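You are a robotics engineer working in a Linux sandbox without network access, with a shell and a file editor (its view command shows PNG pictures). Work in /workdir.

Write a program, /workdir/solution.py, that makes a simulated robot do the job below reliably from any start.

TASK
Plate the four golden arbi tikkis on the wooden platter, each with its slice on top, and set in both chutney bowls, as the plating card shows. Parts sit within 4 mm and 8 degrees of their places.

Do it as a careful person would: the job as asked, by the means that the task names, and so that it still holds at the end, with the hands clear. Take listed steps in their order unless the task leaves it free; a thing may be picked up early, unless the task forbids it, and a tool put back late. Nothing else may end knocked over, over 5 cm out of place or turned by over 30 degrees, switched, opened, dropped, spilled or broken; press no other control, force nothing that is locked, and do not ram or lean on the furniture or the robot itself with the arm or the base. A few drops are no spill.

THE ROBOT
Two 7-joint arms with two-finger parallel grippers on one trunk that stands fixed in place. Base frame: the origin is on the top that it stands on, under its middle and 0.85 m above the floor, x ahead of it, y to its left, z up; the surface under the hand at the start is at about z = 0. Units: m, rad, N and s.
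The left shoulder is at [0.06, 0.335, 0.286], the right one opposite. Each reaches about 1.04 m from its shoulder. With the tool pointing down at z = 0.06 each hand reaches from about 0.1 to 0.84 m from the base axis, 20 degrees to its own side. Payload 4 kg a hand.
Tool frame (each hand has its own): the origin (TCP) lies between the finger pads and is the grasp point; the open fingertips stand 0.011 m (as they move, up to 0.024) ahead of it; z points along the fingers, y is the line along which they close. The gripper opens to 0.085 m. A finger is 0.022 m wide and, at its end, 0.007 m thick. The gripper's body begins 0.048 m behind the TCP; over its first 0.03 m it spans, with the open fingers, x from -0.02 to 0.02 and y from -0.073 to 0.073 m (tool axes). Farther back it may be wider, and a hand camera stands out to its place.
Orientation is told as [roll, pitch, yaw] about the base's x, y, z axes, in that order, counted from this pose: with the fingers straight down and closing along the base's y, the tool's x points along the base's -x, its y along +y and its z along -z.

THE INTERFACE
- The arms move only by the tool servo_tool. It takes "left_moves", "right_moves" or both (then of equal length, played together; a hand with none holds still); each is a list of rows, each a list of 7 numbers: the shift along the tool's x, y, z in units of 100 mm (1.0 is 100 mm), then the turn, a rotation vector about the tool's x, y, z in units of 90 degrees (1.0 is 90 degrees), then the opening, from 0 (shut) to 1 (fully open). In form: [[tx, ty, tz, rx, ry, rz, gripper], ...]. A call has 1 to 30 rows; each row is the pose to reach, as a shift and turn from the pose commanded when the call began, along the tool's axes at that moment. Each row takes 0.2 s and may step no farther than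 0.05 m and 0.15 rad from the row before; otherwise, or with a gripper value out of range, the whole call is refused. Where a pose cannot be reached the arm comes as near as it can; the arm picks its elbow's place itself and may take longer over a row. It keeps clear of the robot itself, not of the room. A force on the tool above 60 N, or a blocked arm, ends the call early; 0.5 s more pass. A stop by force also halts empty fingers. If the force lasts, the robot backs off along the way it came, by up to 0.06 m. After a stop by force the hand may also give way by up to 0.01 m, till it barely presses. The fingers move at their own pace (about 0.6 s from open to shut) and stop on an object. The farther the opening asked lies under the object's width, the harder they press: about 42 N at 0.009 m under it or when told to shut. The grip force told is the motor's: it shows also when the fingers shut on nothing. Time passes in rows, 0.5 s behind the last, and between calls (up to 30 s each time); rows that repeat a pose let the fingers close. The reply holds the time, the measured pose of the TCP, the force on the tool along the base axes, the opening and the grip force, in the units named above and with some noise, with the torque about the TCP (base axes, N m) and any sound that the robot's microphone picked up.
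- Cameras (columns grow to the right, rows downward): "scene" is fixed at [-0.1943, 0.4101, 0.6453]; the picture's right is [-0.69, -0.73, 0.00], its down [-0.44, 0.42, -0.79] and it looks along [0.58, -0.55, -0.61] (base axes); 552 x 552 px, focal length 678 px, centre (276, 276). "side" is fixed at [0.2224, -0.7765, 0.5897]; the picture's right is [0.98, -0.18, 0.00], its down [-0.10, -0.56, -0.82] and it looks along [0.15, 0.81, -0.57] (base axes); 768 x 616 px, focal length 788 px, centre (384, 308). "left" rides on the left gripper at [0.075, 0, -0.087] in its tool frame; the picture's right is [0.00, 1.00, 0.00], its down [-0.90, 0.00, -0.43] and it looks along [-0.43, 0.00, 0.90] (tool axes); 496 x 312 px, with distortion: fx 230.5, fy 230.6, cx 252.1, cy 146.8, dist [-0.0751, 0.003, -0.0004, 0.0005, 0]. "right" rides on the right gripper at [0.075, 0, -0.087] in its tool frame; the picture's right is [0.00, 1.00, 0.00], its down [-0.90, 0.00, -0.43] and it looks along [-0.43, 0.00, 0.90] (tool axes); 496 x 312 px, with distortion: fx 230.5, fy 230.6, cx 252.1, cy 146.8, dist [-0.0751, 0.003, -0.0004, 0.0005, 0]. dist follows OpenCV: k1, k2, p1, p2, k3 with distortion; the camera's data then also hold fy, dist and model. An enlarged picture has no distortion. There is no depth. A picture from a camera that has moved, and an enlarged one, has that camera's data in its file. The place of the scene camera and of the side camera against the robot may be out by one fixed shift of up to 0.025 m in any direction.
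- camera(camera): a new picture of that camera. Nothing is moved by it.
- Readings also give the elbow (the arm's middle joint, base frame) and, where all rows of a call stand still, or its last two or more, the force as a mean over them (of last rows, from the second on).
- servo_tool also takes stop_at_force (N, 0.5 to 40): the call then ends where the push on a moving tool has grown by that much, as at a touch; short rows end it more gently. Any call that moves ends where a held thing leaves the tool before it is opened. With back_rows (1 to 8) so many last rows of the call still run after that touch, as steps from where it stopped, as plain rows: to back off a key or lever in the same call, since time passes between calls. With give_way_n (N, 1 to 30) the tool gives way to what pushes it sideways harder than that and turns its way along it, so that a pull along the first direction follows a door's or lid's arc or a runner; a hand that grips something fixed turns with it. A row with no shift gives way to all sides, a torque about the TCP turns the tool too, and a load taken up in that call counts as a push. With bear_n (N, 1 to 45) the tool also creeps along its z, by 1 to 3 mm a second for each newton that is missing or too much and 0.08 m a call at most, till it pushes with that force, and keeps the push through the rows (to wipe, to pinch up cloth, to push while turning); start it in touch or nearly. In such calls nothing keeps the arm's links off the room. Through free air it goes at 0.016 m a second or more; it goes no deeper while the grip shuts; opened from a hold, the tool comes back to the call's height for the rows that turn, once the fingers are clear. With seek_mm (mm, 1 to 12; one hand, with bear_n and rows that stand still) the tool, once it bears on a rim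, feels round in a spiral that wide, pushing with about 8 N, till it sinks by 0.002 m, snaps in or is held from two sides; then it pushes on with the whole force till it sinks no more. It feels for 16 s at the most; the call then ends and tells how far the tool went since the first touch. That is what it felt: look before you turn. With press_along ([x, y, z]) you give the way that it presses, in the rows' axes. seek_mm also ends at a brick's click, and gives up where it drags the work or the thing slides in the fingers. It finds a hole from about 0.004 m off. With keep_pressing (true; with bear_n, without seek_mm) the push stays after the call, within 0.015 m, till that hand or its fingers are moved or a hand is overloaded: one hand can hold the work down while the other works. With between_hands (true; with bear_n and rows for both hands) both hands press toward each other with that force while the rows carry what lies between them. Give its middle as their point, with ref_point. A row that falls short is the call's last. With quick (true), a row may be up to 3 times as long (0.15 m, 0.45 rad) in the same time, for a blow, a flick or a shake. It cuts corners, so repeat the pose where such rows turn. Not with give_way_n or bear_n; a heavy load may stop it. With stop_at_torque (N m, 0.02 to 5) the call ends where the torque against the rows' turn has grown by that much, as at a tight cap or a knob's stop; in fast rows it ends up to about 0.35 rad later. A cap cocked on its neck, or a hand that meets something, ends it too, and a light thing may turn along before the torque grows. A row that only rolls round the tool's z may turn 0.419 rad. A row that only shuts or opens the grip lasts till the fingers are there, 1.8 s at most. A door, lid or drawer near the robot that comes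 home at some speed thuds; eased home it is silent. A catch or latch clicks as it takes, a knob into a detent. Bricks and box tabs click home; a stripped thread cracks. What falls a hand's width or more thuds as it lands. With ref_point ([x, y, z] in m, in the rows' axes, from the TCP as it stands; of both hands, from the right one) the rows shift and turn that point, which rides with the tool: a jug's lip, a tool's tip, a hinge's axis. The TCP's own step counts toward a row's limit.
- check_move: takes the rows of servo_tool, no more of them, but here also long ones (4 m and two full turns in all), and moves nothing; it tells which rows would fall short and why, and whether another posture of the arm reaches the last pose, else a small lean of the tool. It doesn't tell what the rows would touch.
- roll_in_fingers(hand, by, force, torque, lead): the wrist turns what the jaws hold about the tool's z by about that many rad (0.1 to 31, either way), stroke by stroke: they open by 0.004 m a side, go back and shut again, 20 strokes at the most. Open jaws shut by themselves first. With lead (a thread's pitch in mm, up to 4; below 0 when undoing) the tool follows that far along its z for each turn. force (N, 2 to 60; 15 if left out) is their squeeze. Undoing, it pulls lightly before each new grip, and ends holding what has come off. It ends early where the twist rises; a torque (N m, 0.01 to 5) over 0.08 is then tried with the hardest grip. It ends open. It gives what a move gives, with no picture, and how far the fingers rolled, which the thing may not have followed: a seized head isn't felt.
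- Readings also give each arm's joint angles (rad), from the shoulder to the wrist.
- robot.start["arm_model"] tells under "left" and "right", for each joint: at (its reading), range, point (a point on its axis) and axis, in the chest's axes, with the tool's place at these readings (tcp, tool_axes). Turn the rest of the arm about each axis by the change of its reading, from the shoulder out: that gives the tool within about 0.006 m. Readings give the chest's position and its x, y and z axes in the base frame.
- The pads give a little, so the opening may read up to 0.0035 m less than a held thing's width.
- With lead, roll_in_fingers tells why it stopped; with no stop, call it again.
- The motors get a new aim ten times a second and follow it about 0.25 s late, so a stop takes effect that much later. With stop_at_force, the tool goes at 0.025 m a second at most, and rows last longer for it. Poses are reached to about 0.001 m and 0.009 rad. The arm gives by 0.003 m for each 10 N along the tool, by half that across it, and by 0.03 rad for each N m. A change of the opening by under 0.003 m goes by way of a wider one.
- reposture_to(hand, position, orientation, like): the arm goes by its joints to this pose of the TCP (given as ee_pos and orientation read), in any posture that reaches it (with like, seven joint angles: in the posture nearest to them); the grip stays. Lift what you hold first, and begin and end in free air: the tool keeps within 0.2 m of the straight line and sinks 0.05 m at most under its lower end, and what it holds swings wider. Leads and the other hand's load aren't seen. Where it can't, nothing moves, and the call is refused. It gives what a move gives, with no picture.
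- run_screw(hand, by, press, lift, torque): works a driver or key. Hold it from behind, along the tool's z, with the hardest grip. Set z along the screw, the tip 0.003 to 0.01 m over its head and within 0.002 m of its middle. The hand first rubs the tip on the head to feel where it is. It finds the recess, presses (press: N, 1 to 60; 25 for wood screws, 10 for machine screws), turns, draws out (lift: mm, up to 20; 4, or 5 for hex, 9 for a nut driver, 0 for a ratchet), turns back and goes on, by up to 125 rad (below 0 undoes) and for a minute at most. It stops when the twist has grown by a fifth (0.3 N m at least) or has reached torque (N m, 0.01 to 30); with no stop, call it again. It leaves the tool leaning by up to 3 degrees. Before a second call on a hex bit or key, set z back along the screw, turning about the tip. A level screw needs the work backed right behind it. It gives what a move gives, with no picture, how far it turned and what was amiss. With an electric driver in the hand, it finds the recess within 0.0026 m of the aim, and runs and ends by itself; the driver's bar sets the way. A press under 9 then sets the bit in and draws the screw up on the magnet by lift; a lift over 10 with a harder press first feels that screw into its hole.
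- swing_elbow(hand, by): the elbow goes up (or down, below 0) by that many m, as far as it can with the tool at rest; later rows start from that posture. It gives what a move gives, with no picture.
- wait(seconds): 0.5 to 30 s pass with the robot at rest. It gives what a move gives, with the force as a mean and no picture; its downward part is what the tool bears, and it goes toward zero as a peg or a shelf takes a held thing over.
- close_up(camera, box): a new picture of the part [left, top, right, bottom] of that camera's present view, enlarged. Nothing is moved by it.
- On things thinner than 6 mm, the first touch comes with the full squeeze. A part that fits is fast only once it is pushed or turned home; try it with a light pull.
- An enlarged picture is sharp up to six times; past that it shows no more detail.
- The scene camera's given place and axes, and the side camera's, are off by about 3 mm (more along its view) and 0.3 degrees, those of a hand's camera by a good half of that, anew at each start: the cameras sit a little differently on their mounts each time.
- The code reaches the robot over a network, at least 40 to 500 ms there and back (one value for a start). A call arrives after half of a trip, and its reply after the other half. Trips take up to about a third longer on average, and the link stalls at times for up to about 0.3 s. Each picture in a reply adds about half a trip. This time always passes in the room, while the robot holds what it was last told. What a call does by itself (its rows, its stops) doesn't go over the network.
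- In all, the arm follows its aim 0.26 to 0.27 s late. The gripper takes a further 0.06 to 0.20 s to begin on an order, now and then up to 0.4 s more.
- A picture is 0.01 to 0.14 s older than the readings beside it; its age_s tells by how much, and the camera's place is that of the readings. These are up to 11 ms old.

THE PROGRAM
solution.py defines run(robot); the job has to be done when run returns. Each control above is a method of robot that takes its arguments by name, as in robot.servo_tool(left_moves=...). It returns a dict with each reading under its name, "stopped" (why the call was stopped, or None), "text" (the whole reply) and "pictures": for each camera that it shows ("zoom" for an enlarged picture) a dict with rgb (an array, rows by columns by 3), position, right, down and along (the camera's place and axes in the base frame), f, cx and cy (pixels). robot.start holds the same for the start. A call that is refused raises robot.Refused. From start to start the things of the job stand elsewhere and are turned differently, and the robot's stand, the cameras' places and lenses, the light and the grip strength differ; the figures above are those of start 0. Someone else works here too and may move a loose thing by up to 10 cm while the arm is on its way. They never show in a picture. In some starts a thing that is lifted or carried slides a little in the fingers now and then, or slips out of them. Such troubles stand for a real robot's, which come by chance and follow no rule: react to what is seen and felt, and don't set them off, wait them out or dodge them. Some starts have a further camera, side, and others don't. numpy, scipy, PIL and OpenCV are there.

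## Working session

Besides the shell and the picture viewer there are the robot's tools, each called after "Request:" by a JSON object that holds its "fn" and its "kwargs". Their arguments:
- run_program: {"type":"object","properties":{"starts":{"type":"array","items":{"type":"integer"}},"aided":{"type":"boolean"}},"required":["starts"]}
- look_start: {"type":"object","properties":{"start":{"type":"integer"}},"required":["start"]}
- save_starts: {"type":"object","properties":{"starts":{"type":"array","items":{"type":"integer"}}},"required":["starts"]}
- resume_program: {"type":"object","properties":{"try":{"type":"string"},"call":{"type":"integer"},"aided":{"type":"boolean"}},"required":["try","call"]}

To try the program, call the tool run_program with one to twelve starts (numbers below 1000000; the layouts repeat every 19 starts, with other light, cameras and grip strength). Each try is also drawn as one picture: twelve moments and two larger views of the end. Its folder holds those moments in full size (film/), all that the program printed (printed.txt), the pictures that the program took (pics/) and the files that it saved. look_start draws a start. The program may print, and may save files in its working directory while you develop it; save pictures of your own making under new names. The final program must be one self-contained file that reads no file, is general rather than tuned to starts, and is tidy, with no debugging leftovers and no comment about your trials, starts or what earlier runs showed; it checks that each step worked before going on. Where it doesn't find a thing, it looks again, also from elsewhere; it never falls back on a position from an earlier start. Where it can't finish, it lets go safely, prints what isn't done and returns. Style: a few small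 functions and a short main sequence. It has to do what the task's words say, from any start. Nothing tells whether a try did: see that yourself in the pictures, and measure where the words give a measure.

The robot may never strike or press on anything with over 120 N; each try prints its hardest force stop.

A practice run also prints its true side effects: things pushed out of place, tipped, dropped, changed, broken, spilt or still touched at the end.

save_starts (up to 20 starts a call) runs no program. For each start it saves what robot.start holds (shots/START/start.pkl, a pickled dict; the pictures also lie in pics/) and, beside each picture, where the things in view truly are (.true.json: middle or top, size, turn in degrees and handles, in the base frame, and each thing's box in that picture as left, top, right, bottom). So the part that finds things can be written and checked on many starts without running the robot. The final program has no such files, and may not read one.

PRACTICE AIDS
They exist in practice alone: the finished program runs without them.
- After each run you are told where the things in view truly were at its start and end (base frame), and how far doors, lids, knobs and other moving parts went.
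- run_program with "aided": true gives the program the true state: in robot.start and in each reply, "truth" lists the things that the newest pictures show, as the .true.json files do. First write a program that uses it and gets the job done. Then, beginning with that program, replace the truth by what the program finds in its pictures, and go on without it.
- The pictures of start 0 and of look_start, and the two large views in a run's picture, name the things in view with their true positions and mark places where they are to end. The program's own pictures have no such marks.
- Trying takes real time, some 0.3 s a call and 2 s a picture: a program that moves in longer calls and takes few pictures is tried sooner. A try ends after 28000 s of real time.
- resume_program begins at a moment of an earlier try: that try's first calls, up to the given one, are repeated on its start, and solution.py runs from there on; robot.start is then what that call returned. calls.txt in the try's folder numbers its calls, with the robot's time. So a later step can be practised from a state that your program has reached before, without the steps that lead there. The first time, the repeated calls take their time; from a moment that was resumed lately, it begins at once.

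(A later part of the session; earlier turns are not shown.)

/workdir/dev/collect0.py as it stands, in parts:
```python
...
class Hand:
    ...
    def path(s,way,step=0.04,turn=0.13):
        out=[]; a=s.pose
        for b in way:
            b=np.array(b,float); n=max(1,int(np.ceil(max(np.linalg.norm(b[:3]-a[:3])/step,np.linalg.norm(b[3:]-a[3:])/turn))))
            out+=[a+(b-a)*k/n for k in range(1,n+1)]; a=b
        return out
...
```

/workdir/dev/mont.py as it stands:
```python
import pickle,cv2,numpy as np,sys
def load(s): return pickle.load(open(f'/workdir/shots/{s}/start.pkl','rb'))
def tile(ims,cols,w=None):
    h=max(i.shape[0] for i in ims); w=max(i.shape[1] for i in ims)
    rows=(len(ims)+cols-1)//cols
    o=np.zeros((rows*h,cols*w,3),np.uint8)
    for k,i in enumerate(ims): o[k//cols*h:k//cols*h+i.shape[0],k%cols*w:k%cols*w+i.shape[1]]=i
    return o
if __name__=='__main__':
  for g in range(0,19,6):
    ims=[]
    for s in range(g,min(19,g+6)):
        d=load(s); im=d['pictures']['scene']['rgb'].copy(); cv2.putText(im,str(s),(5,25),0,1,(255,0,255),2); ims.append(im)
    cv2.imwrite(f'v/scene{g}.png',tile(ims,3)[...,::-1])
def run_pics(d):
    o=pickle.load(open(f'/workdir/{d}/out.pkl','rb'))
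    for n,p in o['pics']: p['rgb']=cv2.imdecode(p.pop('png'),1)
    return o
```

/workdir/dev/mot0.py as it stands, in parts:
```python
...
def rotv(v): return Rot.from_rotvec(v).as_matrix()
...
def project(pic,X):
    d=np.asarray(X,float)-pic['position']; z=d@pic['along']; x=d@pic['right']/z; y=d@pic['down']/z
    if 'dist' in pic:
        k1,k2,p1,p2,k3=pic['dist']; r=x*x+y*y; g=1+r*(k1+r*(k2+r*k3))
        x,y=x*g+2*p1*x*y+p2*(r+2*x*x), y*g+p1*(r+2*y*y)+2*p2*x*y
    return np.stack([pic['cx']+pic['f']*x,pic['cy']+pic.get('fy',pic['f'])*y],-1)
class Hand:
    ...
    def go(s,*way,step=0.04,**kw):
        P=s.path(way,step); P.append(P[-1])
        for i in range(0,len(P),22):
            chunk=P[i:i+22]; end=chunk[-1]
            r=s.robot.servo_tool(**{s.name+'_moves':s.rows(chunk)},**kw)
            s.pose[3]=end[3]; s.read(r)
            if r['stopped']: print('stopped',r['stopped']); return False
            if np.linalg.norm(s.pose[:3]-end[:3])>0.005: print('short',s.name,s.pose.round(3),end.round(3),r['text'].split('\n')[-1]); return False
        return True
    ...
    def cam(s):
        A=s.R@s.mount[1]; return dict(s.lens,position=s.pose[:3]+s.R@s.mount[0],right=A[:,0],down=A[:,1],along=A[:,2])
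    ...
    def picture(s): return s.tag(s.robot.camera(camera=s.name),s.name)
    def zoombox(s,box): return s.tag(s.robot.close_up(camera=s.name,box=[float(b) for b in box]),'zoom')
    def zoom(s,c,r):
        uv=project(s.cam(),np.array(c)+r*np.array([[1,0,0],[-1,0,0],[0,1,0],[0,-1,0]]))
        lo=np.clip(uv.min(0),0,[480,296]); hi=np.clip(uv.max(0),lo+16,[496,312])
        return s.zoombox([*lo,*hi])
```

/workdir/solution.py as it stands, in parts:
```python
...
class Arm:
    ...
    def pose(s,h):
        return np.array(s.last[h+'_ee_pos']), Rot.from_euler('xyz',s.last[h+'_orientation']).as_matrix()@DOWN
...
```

```bash
cd /workdir; cat > dev/collect1_body.py <<'E'
def save(name,p):
    p=dict(p); p['png']=cv2.imencode('.png',p.pop('rgb'))[1]; return (name,p)
def run(robot):
    H={n:Hand(robot,n) for n in('left','right')}; out=[]
    park=lambda h:[0.28,0.56*h.side,0.33,h.side*1.2,0,0]
    for h in H.values():
        p=h.pose.copy(); p[2]=max(p[2],0.33); p[0]=min(p[0],0.42); h.go(p,park(h))
    things={}
    for t in robot.start['truth']: things[(t['name'],tuple(t['centre']))]=t
    h=H['left']
    for x,y,pitch in((0.30,0.16,0.44),(0.40,0.16,0),(0.40,-0.16,0),(0.30,-0.16,0.44)):
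        h.go([x,y,0.26,0,0,pitch]); out.append(save('survey',h.picture()))
        for t in out[-1][1]['truth']: things[(t['name'],tuple(t['centre']))]=t
    parts=[t for t in things.values() if t['name'] in('golden tikki','cucumber slice','onion slice','mint chutney bowl','tamarind chutney bowl')]
    pl=[t for t in things.values() if t['name']=='wooden platter'][0]
    def dist(h,c): return np.hypot(c[0]-0.06,c[1]-0.335*h.side)
    def who(t): return min(H.values(),key=lambda h:abs(dist(h,t['centre'])-0.45)).name
    def unw(h,c,yaw):
        az=np.arctan2(c[1]-0.335*h.side,c[0]-0.06); return az+h.side*((h.side*(yaw-az)+0.2)%(2*np.pi)-0.2)
    def view(h,c,yaw,s,fwd=0.05,ht=0.16,lat=0.05,roll=0.15):
        yaw=unw(h,c,yaw); t=rotv([0,0,yaw])@[-s*roll,0,0]; R=rotv(t)@rotv([0,0,yaw])
        return [*(c+R@[0.075-fwd,s*lat,ht]),yaw,t[0],t[1]]
    for h in H.values():
        c=np.array(pl['centre'])+[0,0,0.009]; y0=np.radians(pl['yaw']+90)
        if h.name=='right': h.go([0.35,0.2*h.side,0.3,0,0,0])
        for yaw in sorted([unw(h,c,y0),unw(h,c,y0+np.pi)],key=abs):
            for s in(1,-1):
                h.go(view(h,c,yaw,s,fwd=0.06,ht=0.18))
                cor=c+np.array([[a*0.085,b*0.135,0] for a in(1,-1) for b in(1,-1)])@rotv([0,0,y0]).T
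                uv=project(h.cam(),cor); out.append(save('platter',h.zoombox([*np.clip(uv.min(0),0,None),*np.minimum(uv.max(0),[496,312])])))
        h.go([0.3,c[1],0.2,0,0,0])
        for k,t in enumerate(parts):
            if who(t)!=h.name: continue
            c=np.array(t['centre'])
            if t['name']=='golden tikki' and abs(t['yaw'])<9 and k%2: continue
            col=np.array([0.06,np.sign(c[1])*0.335])-c[:2]
            near=np.linalg.norm(col)<0.22
            yaw=np.arctan2(col[1],col[0]) if near else 0
            for v in(view(h,c,yaw,1,fwd=0.09 if near else 0.05),view(h,c,yaw,-1,fwd=0.09 if near else 0.05),view(h,c,yaw,0,fwd=0.09 if near else 0.075,ht=0.09)):
                h.go(v); p=h.zoom(c,0.05); p['part']=t; out.append(save('look',p))
            q=h.pose.copy(); q[2]=0.18; h.go(q)
        h.go([0.35,0,0.3,h.pose[3],0,0],park(h))
    pickle.dump(dict(pics=out,things=list(things.values())),open('out.pkl','wb'))
E
cat dev/mot0.py dev/collect1_body.py | sed 's/>0.005: print/>0.009: print/; s/,r\[.text.\].split(.\\n.)\[-1\]//' > solution.py; grep -n "short" solution.py
```

```text
39:            if np.linalg.norm(s.pose[:3]-end[:3])>0.009: print('short',s.name,s.pose.round(3),end.round(3)); return False
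```

Request:
{"fn": "run_program", "kwargs": {"starts": [18,15,9,10,14,7], "aided": true}}

```text
start 18: the program ran to its end; ended at 164 s after 106 calls; force stops 0; side effects: none; picture: runs/009_start18/film.png
truly, at the start (base frame, m): wooden platter middle [0.27, 0.085, 0.019], turned -90.0 degrees; golden tikki middle [0.42, 0.167, 0.022], turned -6.0 degrees; golden tikki middle [0.462, 0.344, 0.013], turned -127.0 degrees; golden tikki middle [0.4, -0.03, 0.022], turned 101.0 degrees; golden tikki middle [0.423, -0.161, 0.015], turned 175.0 degrees; cucumber slice middle [0.197, 0.256, 0.016], turned -36.0 degrees; onion slice middle [0.341, 0.28, 0.016], turned 17.0 degrees; cucumber slice middle [0.285, 0.27, 0.016], turned -90.0 degrees; onion slice middle [0.389, 0.262, 0.016], turned 24.0 degrees; mint chutney bowl middle [0.32, -0.105, 0.025], turned -90.0 degrees; tamarind chutney bowl middle [0.243, -0.151, 0.025], turned 17.0 degrees; burnt tikki middle [0.42, 0.035, 0.022], turned -2.0 degrees; draining tray middle [0.42, 0.035, 0.014], turned -90.0 degrees; plating card middle [0.583, 0.085, 0.133], turned -90.0 degrees; coriander powder cup middle [0.357, 0.396, 0.018], turned -90.0 degrees; dry mango powder cup middle [0.356, 0.47, 0.018], turned -90.0 degrees
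truly, at the end (base frame, m): wooden platter middle [0.27, 0.085, 0.019], turned -90.0 degrees; golden tikki middle [0.42, 0.167, 0.022], turned -6.0 degrees; golden tikki middle [0.462, 0.344, 0.013], turned -127.0 degrees; golden tikki middle [0.4, -0.03, 0.022], turned 101.0 degrees; golden tikki middle [0.423, -0.161, 0.015], turned 175.0 degrees; cucumber slice middle [0.197, 0.256, 0.016], turned -36.0 degrees; onion slice middle [0.341, 0.28, 0.016], turned 17.0 degrees; cucumber slice middle [0.285, 0.27, 0.016], turned -90.0 degrees; onion slice middle [0.389, 0.262, 0.016], turned 24.0 degrees; mint chutney bowl middle [0.32, -0.105, 0.025], turned -90.0 degrees; tamarind chutney bowl middle [0.243, -0.151, 0.025], turned 17.0 degrees; boiled round knobbed arbi middle [0.326, -0.616, 0.054]; boiled stubby yellow arbi middle [0.297, -0.596, 0.036]; leaf-shaped steel bowl middle [0.331, -0.61, 0.046], turned -90.0 degrees; boiled oval cream arbi middle [0.354, -0.574, 0.04]; boiled plump grey arbi middle [0.297, -0.624, 0.037]
truly, parts that move: hob's higher key slides from 0 (shut) to 2 (open) mm: -0 at the start, -0 to -0 on the way, -0 at the end; hob's lower key slides from 0 (shut) to 2 (open) mm: -0 at the start, -0 to -0 on the way, -0 at the end
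short left [ 0.4   -0.042  0.26  -0.005 -0.002 -0.007] [ 0.4  -0.16  0.26  0.    0.    0.  ]
short left [ 0.399 -0.044  0.26  -0.005 -0.003 -0.007] [ 0.3  -0.16  0.26  0.    0.    0.44]
short left [0.285 0.009 0.197 0.169 0.153 0.005] [0.259 0.009 0.198 2.765 0.151 0.   ]
short left [0.284 0.01  0.198 0.17  0.154 0.003] [ 0.256  0.155  0.198  3.012 -0.137  0.   ]
short left [ 0.345 -0.074  0.177 -0.    -0.056 -0.002] [ 0.345 -0.178  0.176  0.     0.15   0.   ]
short left [ 0.342 -0.077  0.172 -0.011 -0.056 -0.003] [ 0.32  -0.105  0.115  0.     0.     0.   ]
short left [ 0.281 -0.078  0.175 -0.005 -0.131 -0.002] [ 0.268 -0.078  0.176  0.    -0.15   0.   ]
short left [ 0.281 -0.082  0.175 -0.006 -0.122  0.006] [ 0.268 -0.224  0.176  0.     0.15   0.   ]
short left [ 0.281 -0.082  0.175 -0.006 -0.122  0.006] [ 0.243 -0.151  0.115  0.     0.     0.   ]
short right [ 0.191  0.215  0.168 -3.662  0.068 -0.037] [ 0.247  0.312  0.167 -3.665 -0.13   0.075]
short right [ 0.198  0.226  0.148 -3.663  0.045 -0.03 ] [ 0.21   0.249  0.106 -3.665  0.     0.   ]
short right [ 0.198  0.226  0.148 -3.663  0.044 -0.029] [ 0.198  0.226  0.18  -3.663  0.045 -0.03 ]
short right [ 0.198  0.226  0.148 -3.663  0.044 -0.029] [ 0.283  0.315  0.162 -0.884 -0.103 -0.007]

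start 15: the program ran to its end; ended at 144 s after 101 calls; force stops 0; side effects: none; picture: runs/009_start15/film.png
truly, at the start (base frame, m): wooden platter middle [0.214, 0.023, 0.019], turned 46.0 degrees; golden tikki middle [0.42, 0.117, 0.022], turned -6.0 degrees; golden tikki middle [0.42, 0.051, 0.022], turned 7.0 degrees; golden tikki middle [0.41, -0.081, 0.022], turned -64.0 degrees; golden tikki middle [0.405, -0.239, 0.008], turned 80.0 degrees; cucumber slice middle [0.234, 0.232, 0.016], turned -54.0 degrees; onion slice middle [0.456, 0.287, 0.011], turned -104.0 degrees; cucumber slice middle [0.296, 0.201, 0.016], turned -35.0 degrees; onion slice middle [0.415, 0.22, 0.016], turned -90.0 degrees; mint chutney bowl middle [0.32, -0.155, 0.025], turned -90.0 degrees; tamarind chutney bowl middle [0.232, -0.224, 0.02], turned 62.0 degrees; plating card middle [0.583, 0.035, 0.133], turned -90.0 degrees; coriander powder cup middle [0.357, 0.346, 0.018], turned -90.0 degrees; red chilli powder cup middle [0.29, 0.333, 0.018], turned -90.0 degrees; small black clay pot middle [0.51, -0.323, 0.042], turned -122.0 degrees; curled dried red chilli middle [0.451, -0.275, 0.007], turned -60.0 degrees
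truly, at the end (base frame, m): wooden platter middle [0.214, 0.023, 0.019], turned 46.0 degrees; golden tikki middle [0.42, 0.117, 0.022], turned -6.0 degrees; golden tikki middle [0.42, 0.051, 0.022], turned 7.0 degrees; golden tikki middle [0.41, -0.081, 0.022], turned -64.0 degrees; golden tikki middle [0.405, -0.239, 0.008], turned 80.0 degrees; cucumber slice middle [0.234, 0.232, 0.016], turned -54.0 degrees; onion slice middle [0.456, 0.287, 0.011], turned -104.0 degrees; cucumber slice middle [0.296, 0.201, 0.016], turned -35.0 degrees; onion slice middle [0.415, 0.22, 0.016], turned -90.0 degrees; mint chutney bowl middle [0.32, -0.155, 0.025], turned -90.0 degrees; tamarind chutney bowl middle [0.232, -0.224, 0.02], turned 62.0 degrees; hob's higher key middle [0.4, 0.575, 0.058], slid to -0.0 (shut 0.0, open 0.002); boiled round knobbed arbi middle [0.326, -0.666, 0.054]; hob's lower key middle [0.4, 0.625, 0.058], slid to -0.0 (shut 0.0, open 0.002); wooden tikki presser middle [0.28, -0.485, 0.058], turned -90.0 degrees; boiled oval cream arbi middle [0.354, -0.624, 0.04]
truly, parts that move: hob's higher key slides from 0 (shut) to 2 (open) mm: -0 at the start, -0 to -0 on the way, -0 at the end; hob's lower key slides from 0 (shut) to 2 (open) mm: -0 at the start, -0 to -0 on the way, -0 at the end

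start 9: the program ran to its end; ended at 129 s after 90 calls; force stops 0; side effects: none; picture: runs/009_start9/film.png
truly, at the start (base frame, m): wooden platter middle [0.22, -0.065, 0.019], turned -90.0 degrees; golden tikki middle [0.37, 0.017, 0.022], turned -6.0 degrees; golden tikki middle [0.37, -0.049, 0.022], turned 7.0 degrees; golden tikki middle [0.37, -0.181, 0.022], turned 3.0 degrees; golden tikki middle [0.37, -0.247, 0.022], turned -8.0 degrees; cucumber slice middle [0.166, 0.096, 0.016], turned -139.0 degrees; onion slice middle [0.395, 0.104, 0.016], turned -116.0 degrees; cucumber slice middle [0.329, 0.092, 0.016], turned 82.0 degrees; onion slice middle [0.347, 0.154, 0.016], turned 18.0 degrees; mint chutney bowl middle [0.27, -0.255, 0.025], turned -90.0 degrees; tamarind chutney bowl middle [0.172, -0.319, 0.021], turned -113.0 degrees; small black clay pot middle [0.46, -0.423, 0.042], turned -122.0 degrees; raw taro slice middle [0.548, -0.411, 0.006], turned -90.0 degrees; round raw taro slice middle [0.523, -0.388, 0.006], turned -90.0 degrees; raw taro slice middle [0.556, -0.372, 0.008], turned -91.0 degrees; narrow raw taro slice middle [0.497, -0.37, 0.004], turned -90.0 degrees
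truly, at the end (base frame, m): wooden platter middle [0.22, -0.065, 0.019], turned -90.0 degrees; golden tikki middle [0.37, 0.017, 0.022], turned -6.0 degrees; golden tikki middle [0.37, -0.049, 0.022], turned 7.0 degrees; golden tikki middle [0.37, -0.181, 0.022], turned 3.0 degrees; golden tikki middle [0.37, -0.247, 0.022], turned -8.0 degrees; cucumber slice middle [0.166, 0.096, 0.016], turned -139.0 degrees; onion slice middle [0.395, 0.104, 0.016], turned -116.0 degrees; cucumber slice middle [0.329, 0.092, 0.016], turned 82.0 degrees; onion slice middle [0.347, 0.154, 0.016], turned 18.0 degrees; mint chutney bowl middle [0.27, -0.255, 0.025], turned -90.0 degrees; tamarind chutney bowl middle [0.172, -0.319, 0.021], turned -113.0 degrees; hob's lower key middle [0.35, 0.525, 0.058], slid to -0.0 (shut 0.0, open 0.002); hob's higher key middle [0.35, 0.475, 0.058], slid to -0.0 (shut 0.0, open 0.002); hob's power key middle [0.35, 0.675, 0.058], slid to -0.0 (shut 0.0, open 0.002); wooden tikki presser middle [0.23, -0.585, 0.058], turned -90.0 degrees; boiled oval cream arbi middle [0.304, -0.724, 0.04]
truly, parts that move: hob's lower key slides from 0 (shut) to 2 (open) mm: -0 at the start, -0 to -0 on the way, -0 at the end; hob's higher key slides from 0 (shut) to 2 (open) mm: -0 at the start, -0 to -0 on the way, -0 at the end; hob's power key slides from 0 (shut) to 2 (open) mm: -0 at the start, -0 to -0 on the way, -0 at the end
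short left [ 0.294 -0.306  0.178  0.002  0.099  0.   ] [ 0.295 -0.328  0.176  0.     0.15   0.   ]
short left [ 0.228 -0.332  0.174  1.924  0.081  0.01 ] [ 0.209 -0.369  0.173  2.778  0.126  0.017]
short left [ 0.223 -0.323  0.173  2.058  0.057  0.004] [ 0.176 -0.244  0.172  3.283 -0.148 -0.021]
short left [ 0.223 -0.323  0.173  2.067  0.058  0.006] [ 0.187 -0.317  0.111  3.283  0.     0.   ]
short right [ 0.262 -0.037  0.224 -0.002 -0.115  0.   ] [ 0.235  0.011  0.199  0.    -0.15  -0.   ]
short right [ 0.226 -0.144  0.198 -1.007  0.152  0.002] [ 0.209 -0.141  0.199 -2.765  0.15   0.   ]
short right [ 0.226 -0.145  0.198 -1.005  0.154  0.002] [ 0.205  0.011  0.199 -3.142 -0.15  -0.   ]
short right [ 0.284 -0.013  0.174 -0.002 -0.08   0.   ] [ 0.191  0.169  0.167  0.    -0.15   0.   ]
short right [ 0.284 -0.013  0.174 -0.002 -0.079  0.   ] [0.191 0.023 0.167 0.    0.15  0.   ]
short right [ 0.284 -0.013  0.174 -0.002 -0.079  0.   ] [0.166 0.096 0.106 0.    0.    0.   ]
short right [ 0.308  0.049  0.174 -0.004 -0.098 -0.004] [ 0.354  0.165  0.167  0.    -0.15   0.   ]
short right [0.339 0.075 0.121 0.002 0.035 0.002] [0.329 0.092 0.106 0.    0.    0.   ]

start 10: the program ran to its end; ended at 141 s after 101 calls; force stops 0; side effects: none; picture: runs/009_start10/film.png
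truly, at the start (base frame, m): wooden platter middle [0.27, -0.065, 0.019], turned -90.0 degrees; golden tikki middle [0.42, 0.017, 0.022], turned -6.0 degrees; golden tikki middle [0.345, 0.133, 0.018], turned -13.0 degrees; golden tikki middle [0.42, -0.181, 0.022], turned 3.0 degrees; golden tikki middle [0.42, -0.247, 0.022], turned -8.0 degrees; cucumber slice middle [0.22, 0.12, 0.016], turned -90.0 degrees; onion slice middle [0.489, 0.179, 0.011], turned 112.0 degrees; cucumber slice middle [0.284, 0.101, 0.016], turned -76.0 degrees; onion slice middle [0.431, 0.121, 0.016], turned -107.0 degrees; mint chutney bowl middle [0.317, -0.277, 0.025], turned -73.0 degrees; tamarind chutney bowl middle [0.192, -0.262, 0.025], turned 37.0 degrees; plating card middle [0.583, -0.065, 0.133], turned -90.0 degrees; small black clay pot middle [0.51, -0.423, 0.042], turned -122.0 degrees; curled dried red chilli middle [0.443, -0.364, 0.007], turned -90.0 degrees; smallest raw taro slice middle [0.536, -0.349, 0.004], turned -90.0 degrees; burnt tikki middle [0.42, -0.115, 0.022], turned -2.0 degrees
truly, at the end (base frame, m): wooden platter middle [0.27, -0.065, 0.019], turned -90.0 degrees; golden tikki middle [0.42, 0.017, 0.022], turned -6.0 degrees; golden tikki middle [0.345, 0.133, 0.018], turned -13.0 degrees; golden tikki middle [0.42, -0.181, 0.022], turned 3.0 degrees; golden tikki middle [0.42, -0.247, 0.022], turned -8.0 degrees; cucumber slice middle [0.22, 0.12, 0.016], turned -90.0 degrees; onion slice middle [0.489, 0.179, 0.011], turned 112.0 degrees; cucumber slice middle [0.284, 0.101, 0.016], turned -76.0 degrees; onion slice middle [0.431, 0.121, 0.016], turned -107.0 degrees; mint chutney bowl middle [0.317, -0.277, 0.025], turned -73.0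 degrees; tamarind chutney bowl middle [0.192, -0.262, 0.025], turned 37.0 degrees; wooden tikki presser middle [0.28, -0.585, 0.058], turned -90.0 degrees; hob's higher key middle [0.4, 0.475, 0.058], slid to -0.0 (shut 0.0, open 0.002); boiled oval cream arbi middle [0.354, -0.724, 0.04]; boiled round knobbed arbi middle [0.325, -0.766, 0.054]; boiled stubby yellow arbi middle [0.296, -0.746, 0.036]
truly, parts that move: hob's lower key slides from 0 (shut) to 2 (open) mm: -0 at the start, -0 to -0 on the way, -0 at the end; hob's higher key slides from 0 (shut) to 2 (open) mm: -0 at the start, -0 to -0 on the way, -0 at the end
short left [ 0.242 -0.31   0.176  3.577  0.125  0.071] [ 0.241 -0.319  0.176  3.647  0.131  0.073]
short right [ 0.444 -0.219  0.173 -0.004  0.066 -0.   ] [ 0.445 -0.254  0.173  0.     0.15   0.   ]
short right [ 0.342 -0.279  0.178  0.002 -0.003 -0.005] [ 0.342 -0.35   0.176  0.     0.15   0.   ]

start 14: the program ran to its end; ended at 146 s after 95 calls; force stops 0; side effects: none; picture: runs/009_start14/film.png
truly, at the start (base frame, m): wooden platter middle [0.27, 0.035, 0.019], turned -90.0 degrees; golden tikki middle [0.42, 0.117, 0.022], turned -6.0 degrees; golden tikki middle [0.42, 0.051, 0.022], turned 7.0 degrees; golden tikki middle [0.42, -0.081, 0.022], turned 3.0 degrees; golden tikki middle [0.42, -0.147, 0.022], turned -8.0 degrees; cucumber slice middle [0.245, 0.236, 0.016], turned 126.0 degrees; onion slice middle [0.333, 0.251, 0.016], turned -64.0 degrees; cucumber slice middle [0.301, 0.198, 0.016], turned 134.0 degrees; onion slice middle [0.415, 0.22, 0.016], turned -90.0 degrees; mint chutney bowl middle [0.32, -0.155, 0.025], turned -90.0 degrees; tamarind chutney bowl middle [0.237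, -0.214, 0.023], turned 37.0 degrees; burnt tikki middle [0.42, -0.015, 0.022], turned -2.0 degrees; plating card middle [0.583, 0.035, 0.133], turned -90.0 degrees; draining tray middle [0.42, -0.015, 0.014], turned -90.0 degrees; curled dried red chilli middle [0.443, -0.264, 0.007], turned -90.0 degrees; small black clay pot middle [0.51, -0.323, 0.042], turned -122.0 degrees
truly, at the end (base frame, m): wooden platter middle [0.27, 0.035, 0.019], turned -90.0 degrees; golden tikki middle [0.42, 0.117, 0.022], turned -6.0 degrees; golden tikki middle [0.42, 0.051, 0.022], turned 7.0 degrees; golden tikki middle [0.42, -0.081, 0.022], turned 3.0 degrees; golden tikki middle [0.42, -0.147, 0.022], turned -8.0 degrees; cucumber slice middle [0.245, 0.236, 0.016], turned 126.0 degrees; onion slice middle [0.333, 0.251, 0.016], turned -64.0 degrees; cucumber slice middle [0.301, 0.198, 0.016], turned 134.0 degrees; onion slice middle [0.415, 0.22, 0.016], turned -90.0 degrees; mint chutney bowl middle [0.32, -0.155, 0.025], turned -90.0 degrees; tamarind chutney bowl middle [0.237, -0.214, 0.023], turned 37.0 degrees; boiled round knobbed arbi middle [0.325, -0.666, 0.054]; boiled oval cream arbi middle [0.354, -0.624, 0.04]; hob's higher key middle [0.4, 0.575, 0.058], slid to -0.0 (shut 0.0, open 0.002); wooden tikki presser middle [0.28, -0.485, 0.058], turned -90.0 degrees; boiled stubby yellow arbi middle [0.296, -0.646, 0.036]
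truly, parts that move: hob's higher key slides from 0 (shut) to 2 (open) mm: -0 at the start, -0 to -0 on the way, -0 at the end; hob's lower key slides from 0 (shut) to 2 (open) mm: -0 at the start, -0 to -0 on the way, -0 at the end

start 7: the program ran to its end; ended at 140 s after 101 calls; force stops 0; side effects: none; picture: runs/009_start7/film.png
truly, at the start (base frame, m): wooden platter middle [0.212, -0.08, 0.019], turned -84.0 degrees; golden tikki middle [0.321, 0.106, 0.018], turned 5.0 degrees; golden tikki middle [0.346, 0.042, 0.018], turned 174.0 degrees; golden tikki middle [0.333, -0.053, 0.018], turned 104.0 degrees; golden tikki middle [0.42, -0.247, 0.022], turned -8.0 degrees; cucumber slice middle [0.238, 0.141, 0.016], turned 140.0 degrees; onion slice middle [0.457, 0.112, 0.016], turned -89.0 degrees; cucumber slice middle [0.347, -0.134, 0.016], turned 170.0 degrees; onion slice middle [0.478, 0.231, 0.006], turned -109.0 degrees; mint chutney bowl middle [0.32, -0.255, 0.025], turned -90.0 degrees; tamarind chutney bowl middle [0.197, -0.262, 0.025], turned -114.0 degrees; coriander powder cup middle [0.357, 0.246, 0.018], turned -90.0 degrees; burnt tikki middle [0.42, -0.115, 0.022], turned -2.0 degrees; plating card middle [0.583, -0.065, 0.133], turned -90.0 degrees; draining tray middle [0.42, -0.115, 0.014], turned -90.0 degrees; red chilli powder cup middle [0.29, 0.233, 0.018], turned -90.0 degrees
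truly, at the end (base frame, m): wooden platter middle [0.212, -0.08, 0.019], turned -84.0 degrees; golden tikki middle [0.321, 0.106, 0.018], turned 5.0 degrees; golden tikki middle [0.346, 0.042, 0.018], turned 174.0 degrees; golden tikki middle [0.333, -0.053, 0.018], turned 104.0 degrees; golden tikki middle [0.42, -0.247, 0.022], turned -8.0 degrees; cucumber slice middle [0.238, 0.141, 0.016], turned 140.0 degrees; onion slice middle [0.457, 0.112, 0.016], turned -89.0 degrees; cucumber slice middle [0.347, -0.134, 0.016], turned 170.0 degrees; onion slice middle [0.478, 0.231, 0.006], turned -109.0 degrees; mint chutney bowl middle [0.32, -0.255, 0.025], turned -90.0 degrees; tamarind chutney bowl middle [0.197, -0.262, 0.025], turned -114.0 degrees; wooden tikki presser middle [0.28, -0.585, 0.058], turned -90.0 degrees; hob's higher key middle [0.4, 0.475, 0.058], slid to -0.0 (shut 0.0, open 0.002); boiled oval cream arbi middle [0.354, -0.724, 0.04]; boiled round knobbed arbi middle [0.325, -0.766, 0.054]; boiled stubby yellow arbi middle [0.296, -0.746, 0.036]
truly, parts that move: hob's lower key slides from 0 (shut) to 2 (open) mm: -0 at the start, -0 to -0 on the way, -0 at the end; hob's higher key slides from 0 (shut) to 2 (open) mm: -0 at the start, -0 to -0 on the way, -0 at the end
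short left [ 0.25  -0.306  0.177  3.559  0.127  0.072] [ 0.245 -0.32   0.176  3.631  0.132  0.071]
short right [ 0.373 -0.196  0.17  -0.002  0.12   0.004] [ 0.372 -0.207  0.167  0.     0.15   0.   ]
short right [ 0.343 -0.266  0.175 -0.     0.018  0.003] [ 0.345 -0.328  0.176  0.     0.15   0.   ]
```

```bash
cd /workdir; ls runs dev; python3 - <<E
import sys; sys.path.insert(0,'dev')
from mont import *
np.set_printoptions(suppress=True,linewidth=200)
for s in (18,9):
    o=run_pics(f'runs/009_start{s}'); print(s)
    for i,(n,p) in enumerate(o['pics']):
        R=p['R']; 
        if i<(14 if s==18 else 8) or (s==9 and i>=17 and i<26) or (s==18 and i>=24 and i<36): print(i,n,p['hand'],p['tcp'].round(3),'yaw',round(np.arctan2(-R[1,0],-R[0,0]),2),np.round(p['joints'],2))
E
```

```text
dev:
base.py
collect0.py
collect1_body.py
mont.py
mot0.py

runs:
002_start0
003_start0
004_start0
005_start0
005_start2
006_start0
006_start2
007_start1
008_start1
009_start10
009_start14
009_start15
009_start18
009_start7
009_start9
18
0 survey left [0.302 0.158 0.26 ] yaw 0.0 [ 1.31  0.88  1.71  1.76 -0.65  1.95 -2.62]
1 survey left [0.401 0.16  0.262] yaw 0.0 [ 1.41  0.89  1.87  1.79 -0.84  1.66 -2.62]
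2 survey left [ 0.4   -0.042  0.26 ] yaw -0.0 [ 1.46  1.21  2.02  1.38 -1.26  2.05 -3.06]
3 survey left [ 0.399 -0.044  0.26 ] yaw -0.0 [ 1.46  1.21  2.02  1.38 -1.26  2.05 -3.06]
4 platter left [0.282 0.162 0.199] yaw -0.0 [ 1.62  0.9   2.08  2.26 -0.87  1.58 -2.36]
5 platter left [0.286 0.008 0.198] yaw 0.0 [ 1.79  1.24  1.96  1.75 -1.    1.85 -3.01]
6 platter left [0.285 0.009 0.197] yaw 0.17 [ 1.72  1.39  2.14  1.76 -1.08  2.05 -3.06]
7 platter left [0.284 0.01  0.198] yaw 0.17 [ 1.73  1.39  2.14  1.76 -1.08  2.05 -3.06]
8 look left [0.445 0.24  0.173] yaw 0.0 [ 1.02  0.92  1.64  1.94 -1.03  1.52 -2.24]
9 look left [0.443 0.093 0.173] yaw -0.0 [ 1.39  1.15  1.72  1.65 -0.99  1.62 -2.82]
10 look left [0.421 0.166 0.111] yaw 0.01 [ 1.28  1.11  1.63  1.99 -1.13  1.45 -2.45]
11 look left [0.489 0.417 0.163] yaw -0.0 [ 0.49  0.93  1.47  1.75 -1.    1.52 -1.96]
12 look left [0.487 0.268 0.164] yaw 0.0 [ 1.06  1.08  1.68  1.78 -0.96  1.46 -2.4 ]
13 look left [0.461 0.344 0.105] yaw -0.0 [ 0.81  1.04  1.53  1.98 -1.09  1.33 -2.03]
24 look left [ 0.281 -0.082  0.175] yaw -0.01 [ 1.75  1.41  2.09  1.78 -1.42  2.05 -3.06]
25 look left [ 0.281 -0.082  0.175] yaw -0.01 [ 1.75  1.41  2.09  1.78 -1.42  2.05 -3.06]
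26 platter right [0.285 0.16  0.199] yaw 0.0 [ 1.08  0.74 -0.19  1.14  0.18  1.41  1.87]
27 platter right [0.284 0.009 0.202] yaw -0.0 [ 0.67  0.29 -0.31  1.91  0.    0.83  2.18]
28 platter right [0.255 0.01  0.199] yaw -3.13 [ 1.24  0.24  0.32  1.98 -0.23  0.82 -0.78]
29 platter right [0.254 0.161 0.198] yaw 3.14 [ 1.39  0.72  0.34  1.2  -0.16  1.4  -1.08]
30 look right [0.426 0.044 0.172] yaw -0.0 [ 0.65  0.74 -0.39  1.29  0.35  1.3   2.06]
31 look right [ 0.425 -0.103  0.176] yaw 0.01 [ 0.07  0.45 -0.54  1.83  0.13  0.84  2.51]
32 look right [ 0.398 -0.028  0.11 ] yaw -0.0 [ 0.46  0.62 -0.41  1.75  0.31  0.84  2.13]
33 look right [ 0.449 -0.09   0.165] yaw 0.0 [ 0.39  0.59 -0.37  1.59  0.35  1.12  2.26]
34 look right [ 0.449 -0.233  0.165] yaw -0.0 [-0.24  0.43 -0.51  1.9   0.08  0.83  2.87]
35 look right [ 0.42  -0.16   0.105] yaw -0.0 [ 0.17  0.53 -0.38  1.94  0.28  0.73  2.43]
9
0 survey left [0.301 0.155 0.259] yaw -0.0 [ 0.05  0.38 -0.53  1.71 -0.05  1.48  2.57]
1 survey left [0.403 0.161 0.26 ] yaw -0.0 [ 0.06  0.27 -0.5   1.74  0.14  1.17  2.54]
2 survey left [ 0.398 -0.158  0.261] yaw -0.0 [ 0.77  0.77 -0.47  0.92  0.32  1.5   2.  ]
3 survey left [ 0.301 -0.16   0.259] yaw -0.0 [ 0.7   0.87 -0.6   0.88  0.05  1.67  1.99]
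4 platter left [0.235 0.01  0.199] yaw 0.0 [ 0.45  0.25 -0.66  2.03  0.12  0.79  1.98]
5 platter left [ 0.234 -0.139  0.199] yaw 0.0 [ 0.97  0.7  -0.5   1.3   0.35  1.37  1.65]
6 platter left [ 0.205 -0.142  0.199] yaw 3.14 [ 1.44  0.64  0.26  1.34 -0.1   1.33 -1.18]
7 platter left [0.204 0.012 0.2  ] yaw 3.14 [ 1.29  0.15  0.24  2.1  -0.16  0.78 -0.94]
17 look left [ 0.294 -0.18   0.174] yaw -0.0 [ 0.92  0.64 -0.3   1.44  0.14  0.95  1.92]
18 look left [ 0.294 -0.306  0.178] yaw 0.0 [ 1.23  1.27 -0.16  0.06  0.19  1.9   1.91]
19 look left [ 0.271 -0.255  0.115] yaw -0.0 [ 1.18  0.91 -0.1   1.05  0.09  1.18  1.87]
20 look left [ 0.228 -0.332  0.174] yaw 1.92 [ 1.33  1.28  0.29  0.04 -0.27  1.91 -0.1 ]
21 look left [ 0.223 -0.323  0.173] yaw 2.06 [ 1.39  1.11  0.31  0.44 -0.26  1.66 -0.18]
22 look left [ 0.223 -0.323  0.173] yaw 2.07 [ 1.39  1.11  0.31  0.44 -0.26  1.67 -0.18]
23 platter right [ 0.262 -0.037  0.224] yaw -0.0 [ 1.76  1.33  2.22  1.85 -0.98  2.05 -2.79]
24 platter right [ 0.237 -0.141  0.2  ] yaw -0.0 [ 1.77  1.01  2.23  2.32 -0.84  1.69 -2.4 ]
25 platter right [ 0.226 -0.144  0.198] yaw -1.0 [ 1.54  1.28  2.47  2.35 -0.76  2.05 -3.06]
```

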